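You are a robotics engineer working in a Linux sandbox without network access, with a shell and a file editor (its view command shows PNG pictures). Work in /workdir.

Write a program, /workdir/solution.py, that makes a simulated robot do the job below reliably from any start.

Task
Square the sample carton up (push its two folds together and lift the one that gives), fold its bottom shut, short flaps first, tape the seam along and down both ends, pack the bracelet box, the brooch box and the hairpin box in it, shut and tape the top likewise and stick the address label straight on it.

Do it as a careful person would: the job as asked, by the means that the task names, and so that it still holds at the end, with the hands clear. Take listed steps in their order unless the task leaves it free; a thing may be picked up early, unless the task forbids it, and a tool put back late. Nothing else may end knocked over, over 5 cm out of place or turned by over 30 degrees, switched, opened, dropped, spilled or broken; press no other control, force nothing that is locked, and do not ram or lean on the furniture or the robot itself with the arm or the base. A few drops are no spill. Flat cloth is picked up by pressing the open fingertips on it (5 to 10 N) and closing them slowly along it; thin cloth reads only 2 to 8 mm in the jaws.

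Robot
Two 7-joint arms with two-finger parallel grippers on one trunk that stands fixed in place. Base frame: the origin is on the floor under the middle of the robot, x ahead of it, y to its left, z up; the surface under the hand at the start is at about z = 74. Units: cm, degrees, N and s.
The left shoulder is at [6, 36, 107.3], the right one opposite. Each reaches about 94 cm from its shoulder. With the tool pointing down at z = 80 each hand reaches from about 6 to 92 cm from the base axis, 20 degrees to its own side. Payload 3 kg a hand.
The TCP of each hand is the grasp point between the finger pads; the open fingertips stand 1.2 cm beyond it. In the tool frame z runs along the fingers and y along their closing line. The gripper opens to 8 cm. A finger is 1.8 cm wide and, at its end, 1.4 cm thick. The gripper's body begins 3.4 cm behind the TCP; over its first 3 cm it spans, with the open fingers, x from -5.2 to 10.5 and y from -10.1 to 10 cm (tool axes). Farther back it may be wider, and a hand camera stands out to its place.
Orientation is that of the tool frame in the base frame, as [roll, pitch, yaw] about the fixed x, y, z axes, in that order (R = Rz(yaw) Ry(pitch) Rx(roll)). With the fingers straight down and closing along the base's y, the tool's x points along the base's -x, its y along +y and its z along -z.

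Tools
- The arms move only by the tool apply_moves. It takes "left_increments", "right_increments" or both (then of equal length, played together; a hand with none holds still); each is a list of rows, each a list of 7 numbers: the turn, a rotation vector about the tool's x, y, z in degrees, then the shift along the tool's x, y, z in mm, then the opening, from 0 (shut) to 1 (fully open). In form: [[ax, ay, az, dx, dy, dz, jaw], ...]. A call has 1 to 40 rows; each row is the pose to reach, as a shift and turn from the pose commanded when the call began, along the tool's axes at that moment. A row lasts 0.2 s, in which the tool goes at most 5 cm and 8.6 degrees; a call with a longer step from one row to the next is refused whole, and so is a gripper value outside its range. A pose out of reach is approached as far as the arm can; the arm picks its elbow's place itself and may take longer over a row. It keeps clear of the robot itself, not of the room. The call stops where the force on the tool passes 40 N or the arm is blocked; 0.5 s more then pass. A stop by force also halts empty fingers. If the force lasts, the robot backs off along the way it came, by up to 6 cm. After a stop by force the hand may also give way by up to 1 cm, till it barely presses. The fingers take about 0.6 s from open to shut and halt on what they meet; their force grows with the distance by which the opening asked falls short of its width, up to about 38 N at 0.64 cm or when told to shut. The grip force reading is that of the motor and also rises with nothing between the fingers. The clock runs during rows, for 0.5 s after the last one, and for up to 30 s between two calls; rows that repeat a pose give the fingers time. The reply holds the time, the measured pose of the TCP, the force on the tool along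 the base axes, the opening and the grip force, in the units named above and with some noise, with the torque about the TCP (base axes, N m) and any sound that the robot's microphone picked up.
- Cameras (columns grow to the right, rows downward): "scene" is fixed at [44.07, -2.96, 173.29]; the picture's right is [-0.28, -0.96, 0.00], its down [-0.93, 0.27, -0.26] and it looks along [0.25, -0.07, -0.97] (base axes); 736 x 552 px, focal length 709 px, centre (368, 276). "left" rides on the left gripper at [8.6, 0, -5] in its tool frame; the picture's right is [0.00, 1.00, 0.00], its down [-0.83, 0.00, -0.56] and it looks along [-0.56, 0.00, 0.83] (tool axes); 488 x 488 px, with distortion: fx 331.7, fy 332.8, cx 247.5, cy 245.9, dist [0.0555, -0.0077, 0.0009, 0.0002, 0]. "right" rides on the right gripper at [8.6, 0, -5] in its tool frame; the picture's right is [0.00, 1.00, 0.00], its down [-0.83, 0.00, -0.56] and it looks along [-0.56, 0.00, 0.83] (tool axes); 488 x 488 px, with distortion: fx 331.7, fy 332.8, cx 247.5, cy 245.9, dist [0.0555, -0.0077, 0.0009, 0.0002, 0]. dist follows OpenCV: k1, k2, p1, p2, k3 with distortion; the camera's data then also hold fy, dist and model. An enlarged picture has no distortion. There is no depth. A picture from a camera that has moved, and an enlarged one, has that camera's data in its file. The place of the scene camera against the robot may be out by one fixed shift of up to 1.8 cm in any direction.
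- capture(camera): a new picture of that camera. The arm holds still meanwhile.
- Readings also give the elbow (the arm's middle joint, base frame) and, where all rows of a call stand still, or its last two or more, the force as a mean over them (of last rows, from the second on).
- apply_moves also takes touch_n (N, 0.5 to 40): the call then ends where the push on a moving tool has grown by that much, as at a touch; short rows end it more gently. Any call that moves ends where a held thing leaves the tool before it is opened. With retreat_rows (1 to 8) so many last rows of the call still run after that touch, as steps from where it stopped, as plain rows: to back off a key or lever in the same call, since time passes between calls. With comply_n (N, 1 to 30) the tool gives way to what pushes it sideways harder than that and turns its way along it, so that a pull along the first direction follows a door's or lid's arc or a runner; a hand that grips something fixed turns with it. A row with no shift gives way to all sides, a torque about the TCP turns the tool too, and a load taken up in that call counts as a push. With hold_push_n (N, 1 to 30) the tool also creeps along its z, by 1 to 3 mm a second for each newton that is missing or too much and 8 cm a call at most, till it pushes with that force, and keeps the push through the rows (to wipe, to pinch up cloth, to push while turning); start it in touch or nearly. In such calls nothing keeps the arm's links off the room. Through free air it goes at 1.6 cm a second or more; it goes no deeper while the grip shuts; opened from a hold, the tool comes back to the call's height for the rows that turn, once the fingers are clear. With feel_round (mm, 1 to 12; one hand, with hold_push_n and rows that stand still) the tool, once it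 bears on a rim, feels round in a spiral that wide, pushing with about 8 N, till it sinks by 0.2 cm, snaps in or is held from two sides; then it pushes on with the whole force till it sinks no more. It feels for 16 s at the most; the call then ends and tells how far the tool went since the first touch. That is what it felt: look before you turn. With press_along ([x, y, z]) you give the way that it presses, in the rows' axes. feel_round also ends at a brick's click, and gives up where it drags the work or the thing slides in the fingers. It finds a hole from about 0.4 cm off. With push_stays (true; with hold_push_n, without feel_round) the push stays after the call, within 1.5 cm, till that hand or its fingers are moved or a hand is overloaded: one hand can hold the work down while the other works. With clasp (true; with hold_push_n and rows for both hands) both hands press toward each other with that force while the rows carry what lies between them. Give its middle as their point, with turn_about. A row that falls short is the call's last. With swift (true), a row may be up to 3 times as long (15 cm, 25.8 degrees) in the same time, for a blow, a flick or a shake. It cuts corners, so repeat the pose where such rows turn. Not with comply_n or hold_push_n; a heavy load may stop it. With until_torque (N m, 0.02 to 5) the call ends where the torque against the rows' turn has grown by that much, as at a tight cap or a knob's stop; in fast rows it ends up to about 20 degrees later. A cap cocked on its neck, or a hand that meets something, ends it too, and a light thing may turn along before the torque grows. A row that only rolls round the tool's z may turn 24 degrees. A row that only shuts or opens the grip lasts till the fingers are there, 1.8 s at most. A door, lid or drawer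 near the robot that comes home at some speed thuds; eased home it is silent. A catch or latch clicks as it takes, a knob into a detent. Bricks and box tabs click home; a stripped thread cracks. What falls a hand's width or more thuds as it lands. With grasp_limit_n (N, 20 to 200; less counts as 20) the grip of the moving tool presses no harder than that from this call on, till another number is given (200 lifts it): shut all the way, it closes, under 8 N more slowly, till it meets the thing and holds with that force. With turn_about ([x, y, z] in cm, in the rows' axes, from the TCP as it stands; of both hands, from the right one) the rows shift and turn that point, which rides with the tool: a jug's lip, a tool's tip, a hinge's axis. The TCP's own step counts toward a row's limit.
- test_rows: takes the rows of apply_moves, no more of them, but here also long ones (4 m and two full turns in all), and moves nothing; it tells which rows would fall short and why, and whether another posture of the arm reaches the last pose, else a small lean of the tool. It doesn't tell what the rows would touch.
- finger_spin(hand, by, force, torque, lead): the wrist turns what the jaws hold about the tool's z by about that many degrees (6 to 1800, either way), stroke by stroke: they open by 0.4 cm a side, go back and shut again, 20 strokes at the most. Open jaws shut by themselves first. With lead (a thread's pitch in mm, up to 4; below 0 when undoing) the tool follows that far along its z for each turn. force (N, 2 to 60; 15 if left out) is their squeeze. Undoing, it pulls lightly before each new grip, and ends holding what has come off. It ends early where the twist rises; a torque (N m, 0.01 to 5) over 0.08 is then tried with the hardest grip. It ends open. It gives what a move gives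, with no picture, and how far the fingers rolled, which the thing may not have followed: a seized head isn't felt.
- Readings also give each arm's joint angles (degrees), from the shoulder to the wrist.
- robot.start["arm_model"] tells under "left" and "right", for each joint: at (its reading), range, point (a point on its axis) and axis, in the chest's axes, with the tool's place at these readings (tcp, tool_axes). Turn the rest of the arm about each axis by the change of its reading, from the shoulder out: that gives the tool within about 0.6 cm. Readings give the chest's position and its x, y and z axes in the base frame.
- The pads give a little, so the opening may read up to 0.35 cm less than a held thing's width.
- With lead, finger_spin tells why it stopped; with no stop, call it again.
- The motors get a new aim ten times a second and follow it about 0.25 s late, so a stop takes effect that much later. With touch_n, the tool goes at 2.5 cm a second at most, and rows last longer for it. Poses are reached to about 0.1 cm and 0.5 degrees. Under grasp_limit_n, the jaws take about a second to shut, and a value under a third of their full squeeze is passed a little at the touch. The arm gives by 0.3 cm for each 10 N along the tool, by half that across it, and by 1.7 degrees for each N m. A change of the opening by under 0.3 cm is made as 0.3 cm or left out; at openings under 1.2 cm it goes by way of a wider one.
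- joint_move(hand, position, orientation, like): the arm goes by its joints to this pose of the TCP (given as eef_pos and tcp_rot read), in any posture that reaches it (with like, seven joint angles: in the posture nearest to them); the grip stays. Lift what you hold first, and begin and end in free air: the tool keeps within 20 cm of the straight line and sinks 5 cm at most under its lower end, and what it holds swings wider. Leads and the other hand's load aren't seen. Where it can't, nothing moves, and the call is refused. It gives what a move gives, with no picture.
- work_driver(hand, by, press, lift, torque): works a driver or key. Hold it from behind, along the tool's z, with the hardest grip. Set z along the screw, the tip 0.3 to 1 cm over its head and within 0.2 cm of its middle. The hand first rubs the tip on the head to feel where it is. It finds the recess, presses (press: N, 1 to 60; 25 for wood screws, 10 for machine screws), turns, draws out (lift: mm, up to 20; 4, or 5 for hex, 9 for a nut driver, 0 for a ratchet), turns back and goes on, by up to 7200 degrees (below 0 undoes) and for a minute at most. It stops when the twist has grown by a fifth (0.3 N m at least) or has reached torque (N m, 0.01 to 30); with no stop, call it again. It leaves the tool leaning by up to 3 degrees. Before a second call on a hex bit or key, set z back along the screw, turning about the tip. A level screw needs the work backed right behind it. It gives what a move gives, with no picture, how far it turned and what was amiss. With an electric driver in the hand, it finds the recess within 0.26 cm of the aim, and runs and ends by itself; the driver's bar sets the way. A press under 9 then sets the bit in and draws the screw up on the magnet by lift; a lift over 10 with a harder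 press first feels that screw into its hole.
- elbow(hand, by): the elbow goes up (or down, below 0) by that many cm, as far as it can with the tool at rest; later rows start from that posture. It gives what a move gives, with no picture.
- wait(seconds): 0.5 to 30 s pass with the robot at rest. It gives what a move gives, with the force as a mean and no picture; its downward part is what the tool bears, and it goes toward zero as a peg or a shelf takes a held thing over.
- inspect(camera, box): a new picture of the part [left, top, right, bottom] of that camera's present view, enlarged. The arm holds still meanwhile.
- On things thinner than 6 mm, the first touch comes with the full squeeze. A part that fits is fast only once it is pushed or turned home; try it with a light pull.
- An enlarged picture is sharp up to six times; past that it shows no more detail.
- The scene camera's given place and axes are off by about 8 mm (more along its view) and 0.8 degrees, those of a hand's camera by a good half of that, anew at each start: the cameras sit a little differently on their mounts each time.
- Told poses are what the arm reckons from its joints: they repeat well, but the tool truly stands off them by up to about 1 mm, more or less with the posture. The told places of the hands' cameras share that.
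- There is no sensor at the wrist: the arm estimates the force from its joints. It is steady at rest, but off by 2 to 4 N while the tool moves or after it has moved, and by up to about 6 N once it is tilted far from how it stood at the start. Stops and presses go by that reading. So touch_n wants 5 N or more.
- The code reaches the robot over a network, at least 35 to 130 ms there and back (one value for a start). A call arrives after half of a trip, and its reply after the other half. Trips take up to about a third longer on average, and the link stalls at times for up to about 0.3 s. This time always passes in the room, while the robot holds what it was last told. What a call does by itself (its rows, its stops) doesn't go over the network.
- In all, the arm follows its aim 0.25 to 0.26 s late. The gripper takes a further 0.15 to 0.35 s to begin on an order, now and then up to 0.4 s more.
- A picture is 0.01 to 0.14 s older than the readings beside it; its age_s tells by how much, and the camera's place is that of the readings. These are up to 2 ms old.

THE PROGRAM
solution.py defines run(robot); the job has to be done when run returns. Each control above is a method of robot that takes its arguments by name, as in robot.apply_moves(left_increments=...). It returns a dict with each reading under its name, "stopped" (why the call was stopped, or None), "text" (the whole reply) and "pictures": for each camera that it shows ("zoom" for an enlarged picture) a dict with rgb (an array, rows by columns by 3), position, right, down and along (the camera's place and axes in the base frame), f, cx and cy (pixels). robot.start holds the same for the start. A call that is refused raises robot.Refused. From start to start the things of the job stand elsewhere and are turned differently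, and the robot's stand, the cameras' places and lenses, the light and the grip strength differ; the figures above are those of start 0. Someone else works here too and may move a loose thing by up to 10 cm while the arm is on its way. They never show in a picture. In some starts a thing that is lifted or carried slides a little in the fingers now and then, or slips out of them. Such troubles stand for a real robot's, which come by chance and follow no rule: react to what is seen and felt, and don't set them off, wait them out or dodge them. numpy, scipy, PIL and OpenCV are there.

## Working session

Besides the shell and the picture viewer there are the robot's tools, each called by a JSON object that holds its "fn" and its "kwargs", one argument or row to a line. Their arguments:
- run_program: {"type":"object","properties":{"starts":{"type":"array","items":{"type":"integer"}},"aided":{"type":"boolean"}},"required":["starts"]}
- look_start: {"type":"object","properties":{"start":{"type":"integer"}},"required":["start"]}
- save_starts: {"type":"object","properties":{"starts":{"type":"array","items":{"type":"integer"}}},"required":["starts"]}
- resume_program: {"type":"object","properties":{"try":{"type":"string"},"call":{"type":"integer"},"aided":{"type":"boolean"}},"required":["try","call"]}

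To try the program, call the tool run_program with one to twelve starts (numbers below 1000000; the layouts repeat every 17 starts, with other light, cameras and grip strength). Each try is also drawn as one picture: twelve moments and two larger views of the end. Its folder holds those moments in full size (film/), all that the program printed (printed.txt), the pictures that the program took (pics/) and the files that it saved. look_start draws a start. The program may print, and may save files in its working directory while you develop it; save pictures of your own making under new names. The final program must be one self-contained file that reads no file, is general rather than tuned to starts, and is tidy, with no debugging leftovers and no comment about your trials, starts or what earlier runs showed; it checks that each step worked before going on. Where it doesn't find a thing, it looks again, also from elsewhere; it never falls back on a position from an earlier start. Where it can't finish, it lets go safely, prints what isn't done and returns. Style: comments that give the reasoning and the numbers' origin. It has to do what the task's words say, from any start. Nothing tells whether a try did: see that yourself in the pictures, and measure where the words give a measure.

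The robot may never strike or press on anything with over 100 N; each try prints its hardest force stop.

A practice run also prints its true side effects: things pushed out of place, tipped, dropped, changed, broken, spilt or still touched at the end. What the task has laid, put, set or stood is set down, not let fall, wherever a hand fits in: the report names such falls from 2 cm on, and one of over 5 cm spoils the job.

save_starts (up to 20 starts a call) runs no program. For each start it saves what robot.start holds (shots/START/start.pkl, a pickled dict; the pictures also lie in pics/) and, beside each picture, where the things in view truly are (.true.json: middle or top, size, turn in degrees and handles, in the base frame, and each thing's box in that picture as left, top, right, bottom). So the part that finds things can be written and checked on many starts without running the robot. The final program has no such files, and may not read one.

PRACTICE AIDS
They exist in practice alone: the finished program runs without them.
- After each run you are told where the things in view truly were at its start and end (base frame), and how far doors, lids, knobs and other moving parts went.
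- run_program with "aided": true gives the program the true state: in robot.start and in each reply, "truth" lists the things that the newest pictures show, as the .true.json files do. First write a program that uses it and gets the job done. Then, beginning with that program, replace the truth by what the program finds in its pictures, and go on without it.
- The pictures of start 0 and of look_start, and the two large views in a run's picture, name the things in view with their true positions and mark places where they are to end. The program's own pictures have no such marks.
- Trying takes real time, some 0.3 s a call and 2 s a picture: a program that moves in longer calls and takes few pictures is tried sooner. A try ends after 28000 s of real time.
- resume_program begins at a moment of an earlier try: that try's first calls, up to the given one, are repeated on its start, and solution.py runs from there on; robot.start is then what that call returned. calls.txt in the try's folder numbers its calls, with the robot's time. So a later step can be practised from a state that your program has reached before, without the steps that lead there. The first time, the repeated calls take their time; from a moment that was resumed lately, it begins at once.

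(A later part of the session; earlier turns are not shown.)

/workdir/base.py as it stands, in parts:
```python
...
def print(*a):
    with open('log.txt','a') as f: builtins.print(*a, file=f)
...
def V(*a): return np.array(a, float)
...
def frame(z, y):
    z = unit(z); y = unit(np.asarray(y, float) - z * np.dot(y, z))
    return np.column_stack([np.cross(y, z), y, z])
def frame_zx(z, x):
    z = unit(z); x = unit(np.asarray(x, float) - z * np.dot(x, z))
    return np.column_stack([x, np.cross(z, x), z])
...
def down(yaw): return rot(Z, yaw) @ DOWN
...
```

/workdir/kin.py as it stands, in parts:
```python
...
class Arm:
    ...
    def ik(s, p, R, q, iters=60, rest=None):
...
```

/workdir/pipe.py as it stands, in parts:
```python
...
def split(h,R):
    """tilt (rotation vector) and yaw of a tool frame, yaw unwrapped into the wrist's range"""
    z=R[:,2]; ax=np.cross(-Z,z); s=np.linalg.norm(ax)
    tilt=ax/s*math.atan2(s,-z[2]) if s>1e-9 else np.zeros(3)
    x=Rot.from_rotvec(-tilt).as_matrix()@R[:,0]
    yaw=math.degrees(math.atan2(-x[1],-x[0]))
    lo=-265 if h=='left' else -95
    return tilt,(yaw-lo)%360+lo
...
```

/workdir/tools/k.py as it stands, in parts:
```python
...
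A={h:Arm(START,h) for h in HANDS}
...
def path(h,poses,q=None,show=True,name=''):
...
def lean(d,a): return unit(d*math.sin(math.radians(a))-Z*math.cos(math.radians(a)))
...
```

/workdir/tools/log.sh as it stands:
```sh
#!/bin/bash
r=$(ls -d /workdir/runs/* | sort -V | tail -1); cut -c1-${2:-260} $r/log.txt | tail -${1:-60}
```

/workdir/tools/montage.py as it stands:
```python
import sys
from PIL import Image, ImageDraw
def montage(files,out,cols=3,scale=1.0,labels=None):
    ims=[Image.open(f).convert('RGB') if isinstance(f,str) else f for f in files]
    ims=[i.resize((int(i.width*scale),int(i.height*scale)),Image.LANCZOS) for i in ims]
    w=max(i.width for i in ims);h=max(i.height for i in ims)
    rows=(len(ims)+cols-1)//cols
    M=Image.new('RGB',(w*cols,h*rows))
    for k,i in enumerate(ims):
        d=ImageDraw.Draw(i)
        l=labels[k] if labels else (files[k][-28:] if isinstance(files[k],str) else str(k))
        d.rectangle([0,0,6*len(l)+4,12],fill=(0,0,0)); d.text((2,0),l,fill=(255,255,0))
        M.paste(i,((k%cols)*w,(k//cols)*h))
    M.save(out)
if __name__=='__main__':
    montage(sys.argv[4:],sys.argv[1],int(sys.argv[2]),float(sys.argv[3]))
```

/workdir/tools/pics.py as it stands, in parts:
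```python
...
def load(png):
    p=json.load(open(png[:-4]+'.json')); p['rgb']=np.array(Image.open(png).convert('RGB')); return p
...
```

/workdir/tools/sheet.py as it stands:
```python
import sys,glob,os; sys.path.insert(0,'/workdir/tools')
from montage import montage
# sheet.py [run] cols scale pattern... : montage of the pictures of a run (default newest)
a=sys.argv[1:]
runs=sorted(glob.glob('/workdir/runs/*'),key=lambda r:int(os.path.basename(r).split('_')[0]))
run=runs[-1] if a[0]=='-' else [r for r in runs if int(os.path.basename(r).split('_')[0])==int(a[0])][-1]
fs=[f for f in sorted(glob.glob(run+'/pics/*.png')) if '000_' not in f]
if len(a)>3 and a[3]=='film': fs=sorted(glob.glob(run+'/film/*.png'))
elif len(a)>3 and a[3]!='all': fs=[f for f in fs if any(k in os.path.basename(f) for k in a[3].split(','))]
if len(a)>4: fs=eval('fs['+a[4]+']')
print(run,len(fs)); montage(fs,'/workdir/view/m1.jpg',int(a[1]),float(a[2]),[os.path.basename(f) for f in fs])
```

```bash
cd /workdir && tools/log.sh; python tools/sheet.py - 4 0.8 right,left
```

```text
   T C[61.3, -5.5, 79.0] y-55.0 t90 bt=90 ft=90 lt=93 lw=87 rt=92
#2 t646.9 R [75.8 -2.3 108.0] e0.0/0 F[4 -1 -3] w8.0/0 
#3 t650.3 J R [41.8 -24.6 107.9] e0.1/0 F[2 1 -0] w8.0/0 [-117.5   82.8  103.7  167.7  136.5   13.9  -27.3] 
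#4 t652.4 R [41.8 -24.5 92.3] e0.0/0 F[1 0 -1] w8.0/0 
#6 t655.2 L [57.5 -6.7 97.1] e0.1/0 F[-1 2 4] w0.0/27 
[ -28.3   51.3   65.6  114.  -110.3   11.9  -30.3]
  label 2.3 3.8 92.8 -145.0 51 [88.5, 97.1]
#8 t657.4 L [57.5 -6.7 93.0] e0.2/0 F[-2 1 4] w0.0/28 
  label 2.3 3.8 88.7 -145.0 51 [84.4, 92.9]
#10 t658.6 L [57.3 -6.5 92.3] e0.1/0 F[-2 1 5] w0.0/28 
  label 2.1 3.7 88.2 -145.0 49 [84.0, 92.3]
#12 t660.4 L [56.6 -5.5 90.1] e0.2/0 F[-3 2 5] w0.0/28 
  label 1.8 3.9 87.0 -145.0 33 [84.0, 90.1]
#14 t662.3 L [55.9 -4.5 88.1] e0.1/0 F[-2 0 4] w0.0/28 
  label 1.0 3.8 86.0 -145.0 20 [83.9, 88.1]
#16 t663.9 L [55.5 -4.0 86.8] e0.2/0 F[-2 1 3] w0.0/28 
  label 0.5 3.8 85.3 -145.0 2 [83.9, 86.7]
[ -31.    65.5   63.7  115.5 -136.4   17.3  -17.8]
#18 t665.7 L [55.6 -4.0 86.8] e0.2/0 F[-2 1 4] w1.0/0 
  label 0.2 3.8 85.1 -145.0 2 [83.9, 86.3]
#20 t667.1 L [54.7 -2.8 87.0] e0.2/0 F[-1 1 4] w1.0/0 
  label -1.1 4.0 85.3 -142.0 17 [83.9, 86.6]
#22 t668.9 L [53.5 -1.1 87.7] e0.2/0 F[-1 1 4] w1.0/0 
  label -3.3 4.6 85.6 -136.0 21 [83.9, 87.2]
#24 t670.8 L [52.1 1.1 92.1] e0.1/0 F[-1 0 2] w1.0/0 
  label -8.1 4.7 84.1 -125.0 2 [83.9, 84.2]
   T C[56.1, 2.7, 79.0] y-35.0 t90 bt=90 ft=90 lt=93 lw=87 rt=92
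/workdir/runs/065_start4 12
```

View /workdir/view/m1.jpg

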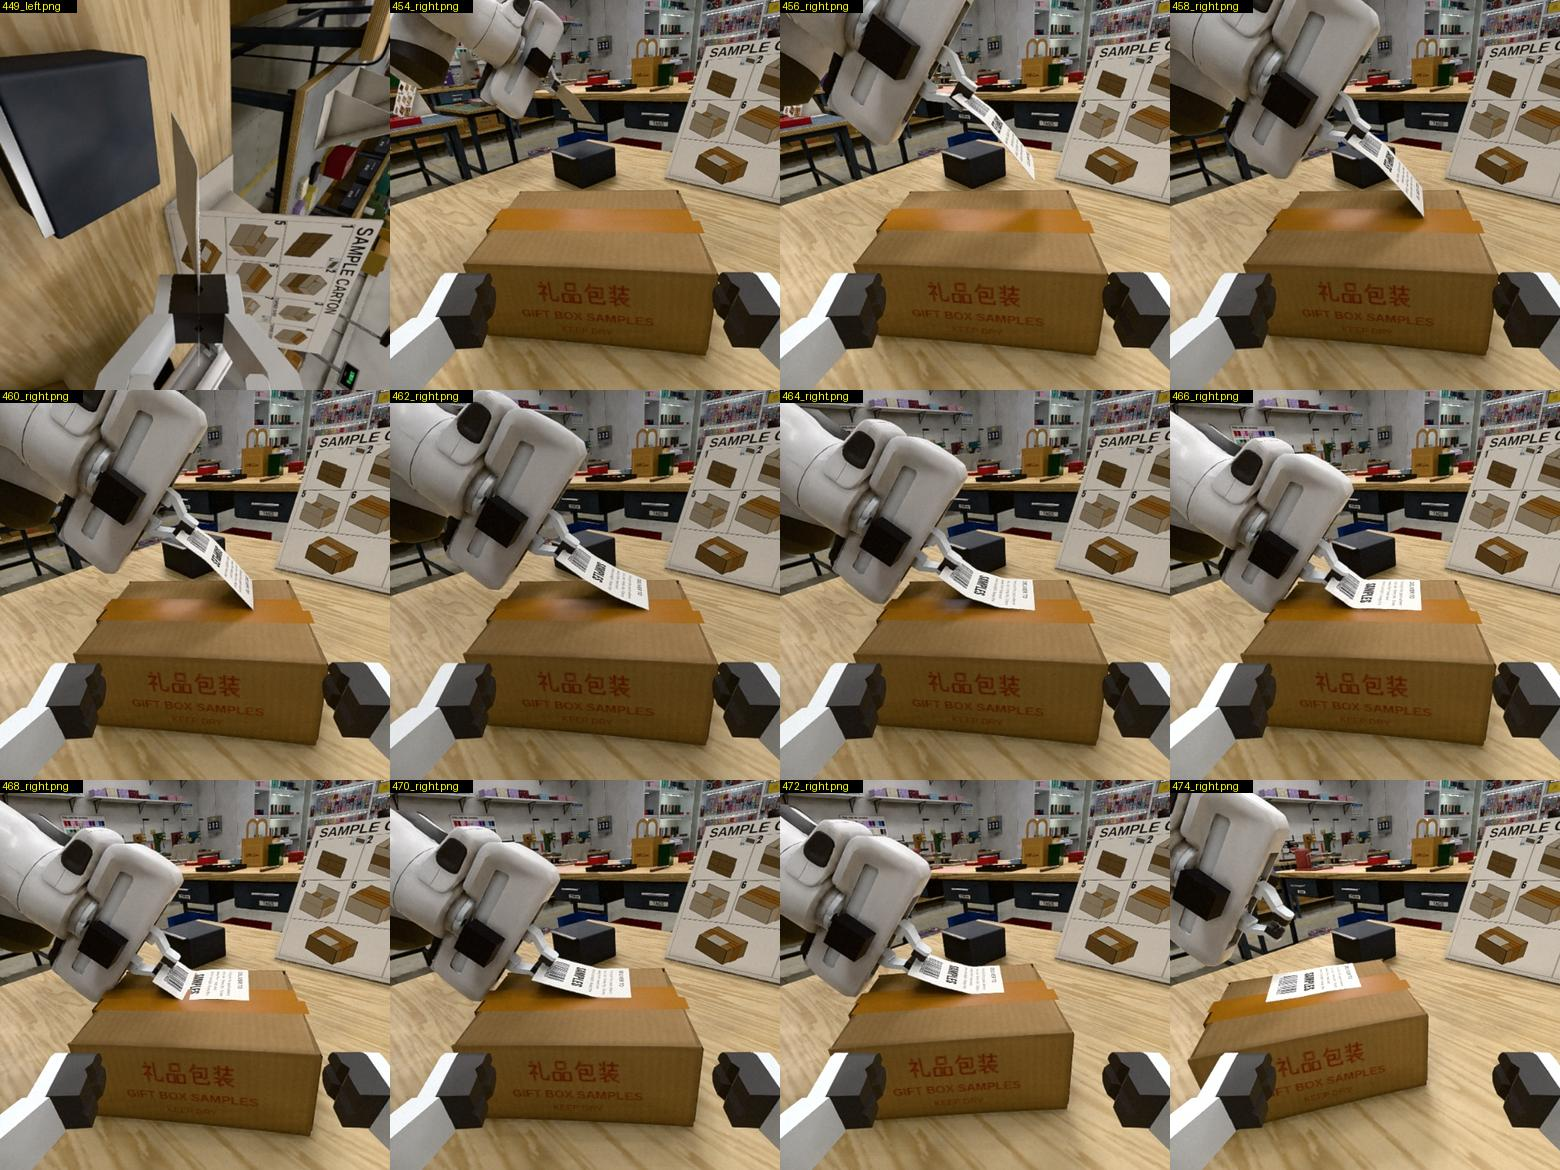

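```bash
cd /workdir
python tools/montage.py view/m1.jpg 5 0.52 $(for i in $(seq 0 16); do ls shots/$i/pics/*scene.png; done); cat tools/montage.py tools/sheet.py tools/pics.py; ls shots/0 shots/0/pics
```

```text
import sys
from PIL import Image, ImageDraw
def montage(files,out,cols=3,scale=1.0,labels=None):
    ims=[Image.open(f).convert('RGB') if isinstance(f,str) else f for f in files]
    ims=[i.resize((int(i.width*scale),int(i.height*scale)),Image.LANCZOS) for i in ims]
    w=max(i.width for i in ims);h=max(i.height for i in ims)
    rows=(len(ims)+cols-1)//cols
    M=Image.new('RGB',(w*cols,h*rows))
    for k,i in enumerate(ims):
        d=ImageDraw.Draw(i)
        l=labels[k] if labels else (files[k][-28:] if isinstance(files[k],str) else str(k))
        d.rectangle([0,0,6*len(l)+4,12],fill=(0,0,0)); d.text((2,0),l,fill=(255,255,0))
        M.paste(i,((k%cols)*w,(k//cols)*h))
    M.save(out)
if __name__=='__main__':
    montage(sys.argv[4:],sys.argv[1],int(sys.argv[2]),float(sys.argv[3]))
import sys,glob,os; sys.path.insert(0,'/workdir/tools')
from montage import montage
# sheet.py [run] cols scale pattern... : montage of the pictures of a run (default newest)
a=sys.argv[1:]
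runs=sorted(glob.glob('/workdir/runs/*'),key=lambda r:int(os.path.basename(r).split('_')[0]))
run=runs[-1] if a[0]=='-' else [r for r in runs if int(os.path.basename(r).split('_')[0])==int(a[0])][-1]
fs=[f for f in sorted(glob.glob(run+'/pics/*.png')) if '000_' not in f]
if len(a)>3 and a[3]=='film': fs=sorted(glob.glob(run+'/film/*.png'))
elif len(a)>3 and a[3]!='all': fs=[f for f in fs if any(k in os.path.basename(f) for k in a[3].split(','))]
if len(a)>4: fs=eval('fs['+a[4]+']')
print(run,len(fs)); montage(fs,'/workdir/view/m1.jpg',int(a[1]),float(a[2]),[os.path.basename(f) for f in fs])
import json, sys, numpy as np, cv2
sys.path.insert(0,'/workdir')
from base import *
from PIL import Image
def load(png):
    p=json.load(open(png[:-4]+'.json')); p['rgb']=np.array(Image.open(png).convert('RGB')); return p
def rectify(pic,origin,ex,ey,w,h,res):
    """image with columns along ex, rows along ey; origin = top-left; res px per cm"""
    u,v=np.meshgrid(np.arange(int(w*res))/res,np.arange(int(h*res))/res)
    P=np.asarray(origin,float)+u[...,None]*ex+v[...,None]*ey
    uv=project(pic,P).astype(np.float32)
    return cv2.remap(pic['rgb'],uv[...,0],uv[...,1],cv2.INTER_LINEAR)
shots/0:
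pics
start.pkl

shots/0/pics:
000_left.json
000_left.png
000_left.true.json
000_right.json
000_right.png
000_right.true.json
000_scene.json
000_scene.png
000_scene.true.json
```

View /workdir/view/m1.jpg

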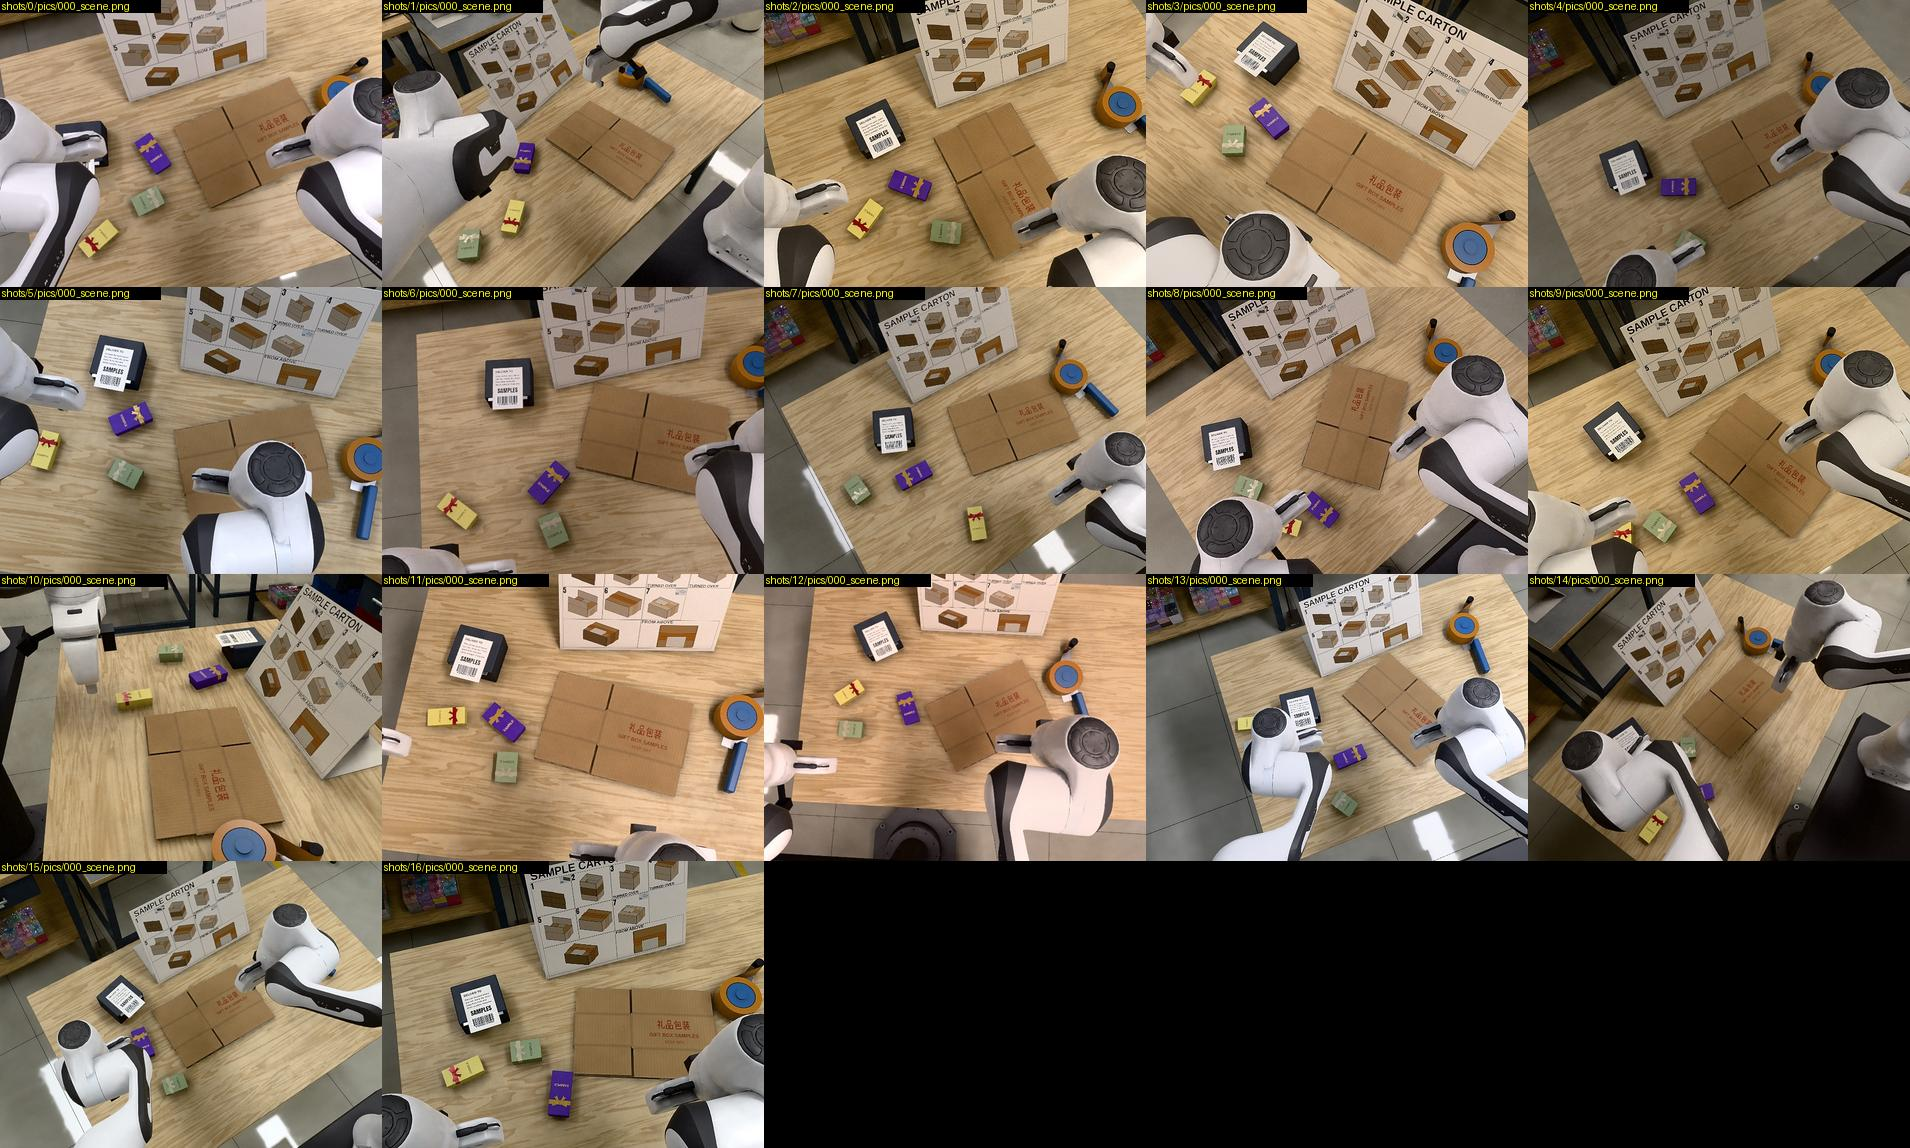

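```bash
cd /workdir && python -c "import cv2,scipy,sys;print(cv2.__version__,scipy.__version__,sys.version,hasattr(cv2,'SIFT_create'))"; cat > tools/lay2.py <<'EOF'
import sys,json,glob; sys.path.insert(0,'/workdir')
from base import *
from builtins import print
def truth(s):
    T={}
    for f in glob.glob(f'/workdir/shots/{s}/pics/*.true.json'):
        d=json.load(open(f)); d=d if isinstance(d,list) else d.get('things',d)
        for t in d: T[t['name']]=t
    return T
if __name__=='__main__':
  for s in range(17):
    T=truth(s); o=f'{s:2d}'
    for k in ('bracelet box','brooch box','hairpin box'):
        if k in T: c=V(*T[k]['centre']); o+=f" {k[:3]}({c[0]:.0f},{c[1]:.0f},{T[k]['yaw']:.0f}) r{np.hypot(c[0]-6,c[1]-36):.0f}"
    for k in ('label feeder','blue tape gun','sample carton'):
        if k in T: c=V(*T[k]['centre']); o+=f" {k.split()[-1][:3]}({c[0]:.0f},{c[1]:.0f},{T[k]['yaw']:.0f})"
    print(o)
EOF
python tools/lay2.py; python - <<'EOF'
import sys; sys.path.insert(0,'/workdir/tools')
from lay2 import *
for k,v in truth(4).items(): print({a:b for a,b in v.items() if a!='box'})
EOF
grep -h "heard" runs/*/log.txt | sed 's/.*heard/heard/' | sort | uniq -c | sort -rn | head -20
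```

```text
4.12.0 1.16.1 3.13.15 (main, Aug  5 2026, 12:25:43) [GCC 15.3.0] True
 0 bra(69,1,-71) r72 bro(57,6,-169) r60 hai(52,20,26) r48 fee(76,19,-100) gun(67,-52,-23) car(65,-18,-82)
 1 bra(64,-7,43) r72 bro(50,20,-126) r47 hai(49,7,39) r52 fee(82,4,-65) gun(64,-63,-9)
 2 bra(70,-5,139) r76 bro(55,-10,152) r67 hai(66,8,34) r66 fee(87,-2,-84)
 3 bra(73,-12,-14) r83 bro(64,-9,126) r73 hai(70,9,-90) r69 fee(87,-1,-92) car(73,-32,-86)
 4 bra(68,7,150) r69 bro(52,12,-61) r52 hai(51,26,151) r46 fee(81,17,-98) gun(69,-51,13) car(66,-14,-93)
 5 bra(72,8,-147) r71 bro(57,6,-18) r59 hai(60,28,-96) r55 fee(85,13,-93) gun(65,-53,-8) car(62,-18,-71)
 6 bra(60,-10,-139) r71 bro(49,-10,-76) r63 hai(57,13,-44) r56 car(71,-32,-111)
 7 bra(76,2,-4) r78 bro(81,19,95) r77 hai(54,-6,-114) r64 car(76,-26,-102)
 8 bra(47,-11,102) r62 bro(65,2,123) r68 hai(50,-0,126) r57 fee(80,-0,-115) car(57,-30,-55)
 9 bra(68,-0,-85) r72 bro(65,12,116) r63 hai(66,22,-113) r61 fee(94,12,-78) gun(78,-54,-3)
10 bra(74,-2,-75) r77 bro(65,14,-99) r63 hai(51,-7,92) r63 fee(88,9,-89) car(65,-25,-94)
11 bra(74,-0,-32) r77 bro(63,-3,94) r69 hai(74,14,-169) r71 fee(91,9,-98) car(77,-22,-99)
12 bra(67,-4,-69) r73 bro(59,14,-2) r58 hai(72,16,-143) r69 gun(77,-57,18) car(63,-24,-62)
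13 bra(60,-7,-177) r69 bro(46,0,-57) r53 hai(83,21,166) r79 fee(81,3,-96)
14 bra(53,11,-41) r53 bro(65,-1,37) r69 hai(59,27,178) r54 fee(83,9,-108) gun(63,-56,7) car(60,-19,-101)
15 bra(71,11,-99) r70 bro(53,9,-12) r55 hai(69,28,110) r63 fee(88,10,-74) gun(70,-54,24) car(68,-8,-91)
16 bra(57,-14,70) r72 bro(70,-9,-6) r78 hai(69,7,11) r69 fee(84,-0,-86) car(70,-33,-108)
{'name': 'sample carton', 'centre': [66.5, -14.0, 74.2], 'size': [22.0, 9.6, 0.4], 'yaw': -93.0, 'tilt': 0, 'foot_top_z': [74.0, 74.3]}
{'name': 'bracelet box', 'centre': [68.0, 6.8, 75.6], 'size': [5.0, 10.5, 3.2], 'yaw': 150.0, 'tilt': 0, 'foot_top_z': [74.0, 77.2]}
{'name': 'sample carton inside', 'top': [62.3, -13.8, 81.8], 'size': [20.8, 13.8], 'yaw': -93.0}
{'name': 'brooch box', 'centre': [51.8, 11.8, 75.8], 'size': [5.2, 7.5, 3.6], 'yaw': -61.0, 'tilt': 0, 'foot_top_z': [74.0, 77.6]}
{'name': 'hairpin box', 'centre': [51.0, 26.4, 75.5], 'size': [4.4, 9.5, 3.0], 'yaw': 151.0, 'tilt': 0, 'foot_top_z': [74.0, 77.0]}
{'name': 'address label', 'centre': [78.5, 17.6, 81.5], 'size': [7.6, 11.4, 0.0], 'yaw': -98.0, 'tilt': 0, 'foot_top_z': [81.4, 81.6]}
{'name': 'sample carton back bottom flap', 'centre': [57.1, -28.5, 75.1], 'handles': [[53.9, -31.9, 75.1]], 'moves': 'turns', 'axis': [-0.06, -1.0, 0.0], 'pivot': [60.9, -28.7, 75.1], 'now': 0.0, 'shut_open': [90.0, 0.0]}
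{'name': 'sample carton front bottom flap', 'centre': [57.9, -13.5, 74.2], 'handles': [[55.1, -9.8, 74.2]], 'moves': 'turns', 'axis': [0.06, 1.0, 0.0], 'pivot': [61.7, -13.8, 74.2], 'now': 0.0, 'shut_open': [90.0, 0.0]}
{'name': 'sample carton left bottom flap', 'centre': [58.5, -10.1, 74.8], 'handles': [[55.4, -12.3, 74.9]], 'moves': 'turns', 'axis': [-0.06, -1.0, 0.03], 'pivot': [62.3, -10.3, 74.8], 'now': 0.0, 'shut_open': [90.0, 0.0]}
{'name': 'sample carton back wall', 'centre': [65.7, -29.0, 75.1], 'moves': 'turns', 'axis': [-1.0, 0.06, 0.0], 'pivot': [65.1, -40.0, 74.9], 'now': 178.0, 'shut_open': [90.0, 0.0]}
{'name': 'sample carton left wall', 'centre': [66.7, -10.5, 74.8], 'moves': 'turns', 'axis': [-1.0, 0.06, 0.0], 'pivot': [66.3, -18.0, 74.9], 'now': 2.0, 'shut_open': [90.0, 0.0]}
{'name': 'sample carton back top flap', 'centre': [74.3, -29.5, 75.1], 'handles': [[77.3, -29.6, 75.1]], 'moves': 'turns', 'axis': [0.06, 1.0, 0.0], 'pivot': [70.5, -29.3, 75.1], 'now': 0.0, 'shut_open': [90.0, 0.0]}
{'name': 'label feeder', 'centre': [81.0, 17.2, 77.7], 'size': [12.0, 11.8, 7.5], 'yaw': -98.0, 'tilt': 0, 'foot_top_z': [74.0, 81.5]}
{'name': 'sample carton front top flap', 'centre': [75.2, -14.5, 74.2], 'handles': [[78.1, -14.7, 74.2]], 'moves': 'turns', 'axis': [-0.06, -1.0, 0.0], 'pivot': [71.3, -14.3, 74.2], 'now': 0.0, 'shut_open': [90.0, 0.0]}
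{'name': 'sample carton left top flap', 'centre': [75.0, -11.0, 74.8], 'handles': [[77.9, -11.2, 74.8]], 'moves': 'turns', 'axis': [0.06, 1.0, -0.03], 'pivot': [71.2, -10.8, 74.8], 'now': 0.0, 'shut_open': [90.0, 0.0]}
{'name': 'blue tape gun', 'centre': [68.7, -51.2, 76.9], 'size': [30.7, 12.5, 5.8], 'yaw': 13.0, 'tilt': 0, 'foot_top_z': [74.0, 79.8], 'handles': [[60.0, -55.0, 76.9]]}
     19 heard: rip
      6 heard: snap
      5 heard: rip, rip
      2 heard: rip, rip, rip
      1 heard: rip, snap, rip
```

```bash
cd /workdir && df -h . | tail -1; du -sh runs; ls runs/039_start4/pics | grep png | tr '\n' ' '; python tools/montage.py view/m1.jpg 3 1.0 $(ls runs/039_start4/pics/*right.png | tail -2) $(ls runs/039_start4/pics/*left.png | tail -1) $(ls runs/028_start4/pics/*right.png | head -3)
```

```text
/dev/vda        252G  1.9G   80G   3% /
511M	runs
114_scene.png 115_scene.png 138_right.png 140_scene.png 143_right.png 147_scene.png 148_right.png 150_scene.png 151_right.png 152_left.png 
```

View /workdir/view/m1.jpg

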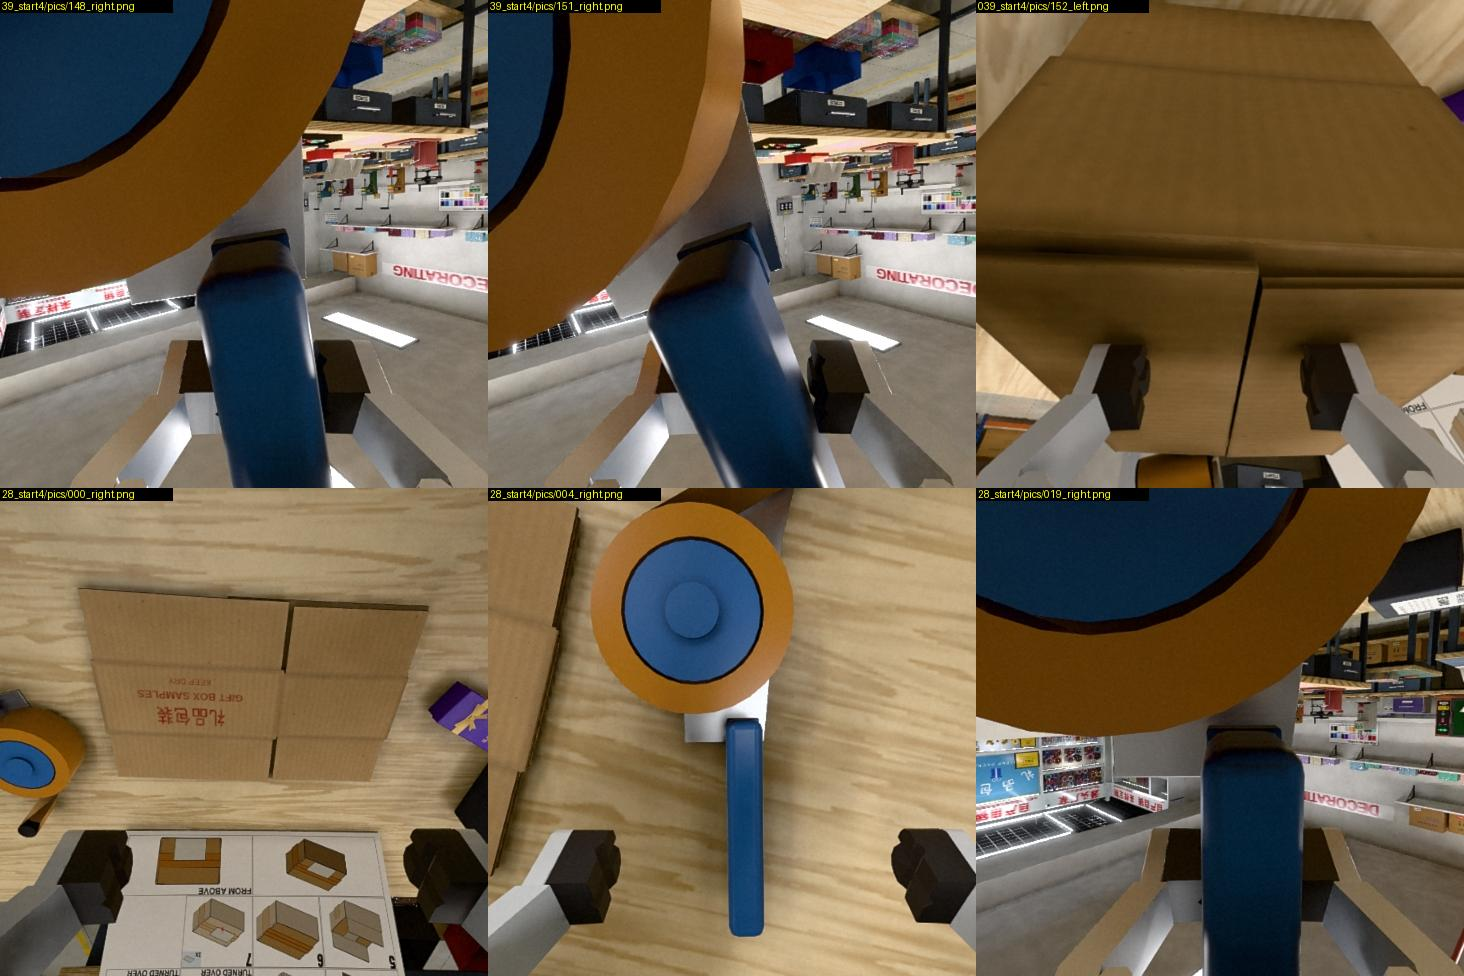

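```bash
cd /workdir && mkdir -p src && cat > src/a_base.py <<'EOF'
"""Set up a folding carton, pack three gift boxes in it, tape it shut and label it.

Lengths are in cm, angles in degrees, forces in N, all in the robot's base frame.
Everything is found with the two hand cameras, which are first calibrated on the table.
"""
import itertools
import math
from dataclasses import dataclass, field, replace

import cv2
import numpy as np
from scipy import ndimage
from scipy.optimize import least_squares
from scipy.spatial.transform import Rotation

X, Y, Z = np.eye(3)
HANDS = ('left', 'right')
TABLE = 74.0
SHOULDER = {'left': np.array([6.0, 36.0, 107.3]), 'right': np.array([6.0, -36.0, 107.3])}
OPEN = 8.0      # the jaws' full opening
TIP = 1.2       # the fingertips stand this far beyond the TCP


class Snag(Exception):
    """A step did not go as planned."""


# ---------------------------------------------------------------- geometry

def vec(*values):
    return np.array(values, float)


def unit(v):
    return np.asarray(v, float) / np.linalg.norm(v)


def level(v):
    return vec(v[0], v[1], 0)


def sind(angle):
    return math.sin(math.radians(angle))


def cosd(angle):
    return math.cos(math.radians(angle))


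def wrap(angle, period=360):
    return (angle + period / 2) % period - period / 2


def direction(heading):
    return vec(cosd(heading), sind(heading), 0)


def heading_of(v):
    return math.degrees(math.atan2(v[1], v[0]))


def turned(axis, angle):
    return Rotation.from_rotvec(unit(axis) * angle, degrees=True).as_matrix()


def rotvec(R):
    return Rotation.from_matrix(R).as_rotvec(degrees=True)


def angle_between(Ra, Rb):
    return float(np.linalg.norm(rotvec(Ra.T @ Rb)))


def tool(toward, lean, camera):
    """Tool axes: fingers leaning from straight down toward a level direction, camera (tool x) on a given side."""
    z = toward * sind(lean) - Z * cosd(lean)
    x = unit(camera - z * (camera @ z))
    return np.column_stack([x, np.cross(z, x), z])


def upright(camera):
    """Tool axes with the fingers straight down."""
    return tool(X, 0, camera)


@dataclass
class Pose:
    """A place and axes; for a hand also the opening of its jaws (None leaves it as it is)."""
    p: np.ndarray
    R: np.ndarray
    gap: float = None

    def __add__(self, shift):
        return Pose(self.p + shift, self.R, self.gap)

    def __matmul__(self, other):
        return Pose(self.p + self.R @ other.p, self.R @ other.R, other.gap)

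    def inverse(self):
        return Pose(-self.R.T @ self.p, self.R.T)

    def place(self, points):
        return np.asarray(points, float) @ self.R.T + self.p

    def at_height(self, z):
        return Pose(vec(self.p[0], self.p[1], z), self.R, self.gap)

    def opened(self, gap):
        return Pose(self.p, self.R, gap)

    @property
    def heading(self):
        return heading_of(self.R[:, 0])


def lying_at(p, heading):
    return Pose(np.asarray(p, float), turned(Z, heading))


def tip_at(point, R, edge, gap):
    """The pose that puts the fingertips' end, `edge` along tool x from their middle, on a point."""
    return Pose(point - R @ vec(edge, 0, TIP), R, gap)


def clearance(points, blocks):
    """Least distance from points to blocks (pose of the middle, size); below 0 inside one."""
    least = math.inf
    for pose, size in blocks:
        q = np.abs((points - pose.p) @ pose.R) - np.asarray(size) / 2
        least = min(least, (np.linalg.norm(np.maximum(q, 0), axis=1) + np.minimum(q.max(axis=1), 0)).min())
    return least


# ---------------------------------------------------------------- arms

class Arms:
    """Moves in the base frame, on top of the robot's tool-frame rows."""

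    PARK = {'left': Pose(vec(45, 30, 108), upright(-X)), 'right': Pose(vec(45, -45, 108), upright(-X))}

    def __init__(self, robot):
        self.robot = robot
        self.readings = robot.start
        self.sounds = []
        self.aim = {hand: self.pose(hand) for hand in HANDS}

    def call(self, control, **arguments):
        reply = getattr(self.robot, control)(**arguments)
        if 'left_eef_pos' in reply:
            self.readings = reply
        for line in reply['text'].splitlines():
            if line.startswith('heard:'):
                self.sounds += line[6:].replace(',', ' ').split()
        return reply

    def pose(self, hand):
        R = Rotation.from_euler('xyz', self.readings[hand + '_tcp_rot'], degrees=True).as_matrix()
        return Pose(vec(*self.readings[hand + '_eef_pos']), R, self.width(hand))

    def width(self, hand):
        return self.readings[hand + '_gripper_width']

    def force(self, hand):
        return vec(*self.readings[hand + '_ft_force'])

    def wait(self, seconds):
        self.call('wait', seconds=seconds)

    def rows(self, ways, step, turn):
        """Cut the hands' ways into equally many poses, each within step and turn of the last."""
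        rows = {hand: [self.aim[hand]] for hand in ways}
        for goals in zip(*ways.values()):
            legs = {hand: (rows[hand][-1], goal) for hand, goal in zip(ways, goals)}
            count = max(1, *(math.ceil(max(np.linalg.norm(b.p - a.p) / step, angle_between(a.R, b.R) / turn) - 1e-6)
                             for a, b in legs.values()))
            for hand, (a, b) in legs.items():
                swing, gap = rotvec(a.R.T @ b.R), a.gap if b.gap is None else b.gap
                for t in np.arange(1, count + 1) / count:
                    R = a.R @ Rotation.from_rotvec(swing * t, degrees=True).as_matrix()
                    rows[hand].append(Pose(a.p + t * (b.p - a.p), R, a.gap + t * (gap - a.gap)))
        return {hand: poses[1:] for hand, poses in rows.items()}

    def move(self, ways, step=3.0, turn=7.0, settle=0, **options):
        """Go through poses ({hand: pose or list}) in straight lines; True if a touch that was asked for came."""
        rows = self.rows({hand: way if isinstance(way, list) else [way] for hand, way in ways.items()}, step, turn)
        rows = {hand: poses + poses[-1:] * settle for hand, poses in rows.items()}
        for first in range(0, len(next(iter(rows.values()))), 40):
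            increments = {}
            for hand, poses in rows.items():
                back = self.aim[hand].inverse()
                increments[hand + '_increments'] = [
                    [*map(float, rotvec(q.R)), *map(float, 10 * q.p), float(np.clip(q.gap / OPEN, 0, 1))]
                    for q in (back @ pose for pose in poses[first:first + 40])]
            stopped = self.call('apply_moves', **increments, **options)['stopped']
            for hand, poses in rows.items():
                self.aim[hand] = poses[first:first + 40][-1]
            short = [hand for hand in rows if np.linalg.norm(self.pose(hand).p - self.aim[hand].p) > 1.6
                     or angle_between(self.pose(hand).R, self.aim[hand].R) > 6]
            if stopped or short:
                for hand in rows:
                    self.aim[hand] = self.pose(hand).opened(self.aim[hand].gap)
                if stopped and 'touch_n' in options and 'as was asked' in stopped:
                    return True
                raise Snag(stopped or f'the {short[0]} hand fell short of its pose')
        return False

    def go(self, hand, way, **options):
        return self.move({hand: way}, **options)

    def shift(self, hand, by, **options):
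        return self.go(hand, self.aim[hand] + by, **options)

    def grip(self, hand, gap, **options):
        self.aim[hand] = self.aim[hand].opened(gap)
        self.go(hand, self.aim[hand], settle=5, **options)

    def rise(self, z, *hands):
        low = {hand: self.aim[hand].at_height(z) for hand in hands if self.aim[hand].p[2] < z - 1}
        if low:
            self.move(low, step=4.5)

    @staticmethod
    def posture(hand, pose):
        """Joint angles near the usual elbow-up posture for a pose."""
        side = 1 if hand == 'left' else -1
        bearing = heading_of(pose.p - SHOULDER[hand])
        tilt = Rotation.align_vectors([-Z], [pose.R[:, 2]])[0]
        # Joint 7 runs from -209 to 119 and follows the tool's yaw against the arm's bearing.
        roll = wrap(side * (heading_of(-tilt.apply(pose.R[:, 0])) - bearing) + 45) - 45
        return [-side * bearing, 15, 0, 120, 0, 50, roll]

    def swing(self, hand, pose, like=None):
        """Go by the joints, which also sets the arm's posture."""
        reply = self.call('joint_move', hand=hand, position=[float(x) for x in pose.p],
                          orientation=[float(x) for x in Rotation.from_matrix(pose.R).as_euler('xyz', degrees=True)],
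                          like=[float(x) for x in like or self.posture(hand, pose)])
        self.aim[hand] = (self.pose(hand) if reply['stopped'] else pose).opened(self.aim[hand].gap)
        if reply['stopped']:
            raise Snag(reply['stopped'])

    def hop(self, goals, high, like=None):
        """Up, across by the joints and straight down to the goals."""
        self.rise(high, *goals)
        for hand, goal in goals.items():
            over = goal.at_height(max(high, goal.p[2]))
            try:
                self.swing(hand, over, like and like[hand])
            except self.robot.Refused:
                # No direct way: the other hand, if it moves too, steps aside, and this one starts afresh.
                for other in [h for h in goals if h != hand and h not in list(goals)[:list(goals).index(hand)]] + [hand]:
                    self.swing(other, self.PARK[other].at_height(high))
                self.swing(hand, over, like and like[hand])
        self.move(goals, step=4)

    def park(self, *hands, high=108):
        self.hop({hand: self.PARK[hand].at_height(high) for hand in hands}, high)

    def outline(self, hand, pose):
        """Points on the outside of a hand and its wrist, for judging room."""
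        half = pose.gap / 2
        points = [(x, y, z) for x in (-2, 2) for y in np.linspace(-10.1, 10.1, 9) for z in (-3.4, -10)]
        points += [(x, y, z) for x, z in ((-5.2, -4.2), (6.7, -3.2), (10.5, -3.2)) for y in (-1.7, 1.7)]
        points += [(x, s * (half + y), z) for x in (-0.9, 0.9) for s in (-1, 1) for y, z in ((1.4, TIP), (2.6, -3.4))]
        # The wrist's housing hangs 11 cm behind the TCP, on the side of the shoulder.
        inward = unit(level(SHOULDER[hand] - pose.p))
        housing = [pose.p - 11 * pose.R[:, 2] + d * inward + s * np.cross(Z, inward)
                   for d in (4, 10, 17) for s in (-4, 4)]
        return np.vstack([pose.place(points), housing])

    @staticmethod
    def spare_reach(hand, pose):
        """How much farther the wrist, 21 cm behind the TCP, could go from the shoulder."""
        return 79 - np.linalg.norm(pose.p - 21 * pose.R[:, 2] - SHOULDER[hand])
EOF
python - <<'EOF'
import sys; sys.path.insert(0,'/workdir/tools')
from k import *
a=A['left']
for le in (0,20):
  for r in (72,76,78,80,82,84,86,88,90):
    d=heading(-30); p=V(6,36,77.5)+r*d; R=frame_zx(lean(d,le),d)
    q,e=a.ik(p,R,[30,50,0,70,0,60,-180],iters=150)
    print(le,r,round(e,1),fmt(q,0),round(np.linalg.norm(p-21*R[:,2]-V(6,36,107.3)),1))
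EOF
grep -h "row .*hand" runs/0[3-6]*/log.txt | cut -c1-220 | sed 's/.*w[0-9.]*\/[0-9]* //' | sort | uniq | head; python - <<'EOF'
import pickle; s=pickle.load(open('/workdir/shots/0/start.pkl','rb')); print(list(s.keys())); print({k:v for k,v in s['pictures']['left'].items() if k!='rgb'})
EOF
```

```text
0 72 0.0 [7 59 31 80 -35 50 -162] 72.5
0 76 0.0 [12 66 28 65 -31 56 -167] 76.5
0 78 0.0 [17 70 25 54 -27 60 -170] 78.5
0 80 0.0 [26 79 12 34 -13 68 -177] 80.5
0 82 2.1 [28 78 4 36 -4 65 -179] 82.5
0 84 4.0 [29 78 2 36 -3 64 -179] 84.5
0 86 6.0 [29 78 2 36 -2 63 -180] 86.4
0 88 8.0 [29 78 1 36 -1 62 -180] 88.4
0 90 10.0 [30 78 1 36 -1 60 -180] 90.4
20 72 0.0 [9 52 20 96 -43 18 -151] 65.6
20 76 0.0 [10 58 23 85 -41 24 -155] 69.5
20 78 0.0 [11 61 24 79 -40 27 -158] 71.5
20 80 0.0 [12 65 24 72 -38 30 -160] 73.5
20 82 0.0 [15 69 24 63 -35 33 -164] 75.5
20 84 0.0 [18 74 22 53 -30 37 -168] 77.5
20 86 0.0 [28 85 7 29 -8 46 -178] 79.5
20 88 2.4 [29 80 3 38 -4 41 -179] 81.4
20 90 4.3 [29 81 2 36 -2 41 -179] 83.4
STOP stopped in row 12 (right hand): the force on the tool passed its limit at 40 N (the readings are from after the stop); the commanded pose is now the measured one
STOP stopped in row 2 (right hand): the force on the tool passed its limit at 40 N (the readings are from after the stop); the commanded pose is now the measured one
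STOP stopped in row 3 (left hand): the arm was blocked (forearm on something outside); the commanded pose is now the measured one
STOP stopped in row 5 (left hand): the held thing left the tool; the commanded pose is now the measured one
STOP stopped in row 6 (left hand): the force on the tool passed its limit at 40 N (the readings are from after the stop); the commanded pose is now the measured one
row 10 (left hand): the force on the tool changed by as much as was asked; the 
row 10 (right hand): the force on the tool changed by as much as was asked; the
row 12 (right hand): the force on the tool passed its limit at 40 N (the readin
row 2 (right hand): the force on the tool passed its limit at 40 N (the reading
row 3 (left hand): the arm was blocked (forearm on something outside); the comm the left forearm leant on something, up to 41 N hardest press of base, trunk or arm so f
['stopped', 'text', 'clock', 'left_eef_pos', 'left_tcp_rot', 'left_ft_force', 'left_moment', 'left_gripper_width', 'left_grip_force', 'left_joint angles', 'left_elbow', 'right_eef_pos', 'right_tcp_rot', 'right_ft_force', 'right_moment', 'right_gripper_width', 'right_grip_force', 'right_joint angles', 'right_elbow', 'chest position', 'chest axes', 'pictures', 'arm_model']
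{'position': array([ 57.68,  18.76, 104.92]), 'right': array([1.e-03, 1.e+00, 6.e-04]), 'down': array([ 0.8273, -0.0011,  0.5617]), 'along': array([ 5.617e-01, -1.000e-04, -8.273e-01]), 'f': 331.7, 'cx': 247.5, 'cy': 245.9, 'fy': 332.8, 'dist': array([ 0.0555, -0.0077,  0.0009,  0.0002,  0.    ]), 'model': 'radial', 'age_s': 0.047}
```

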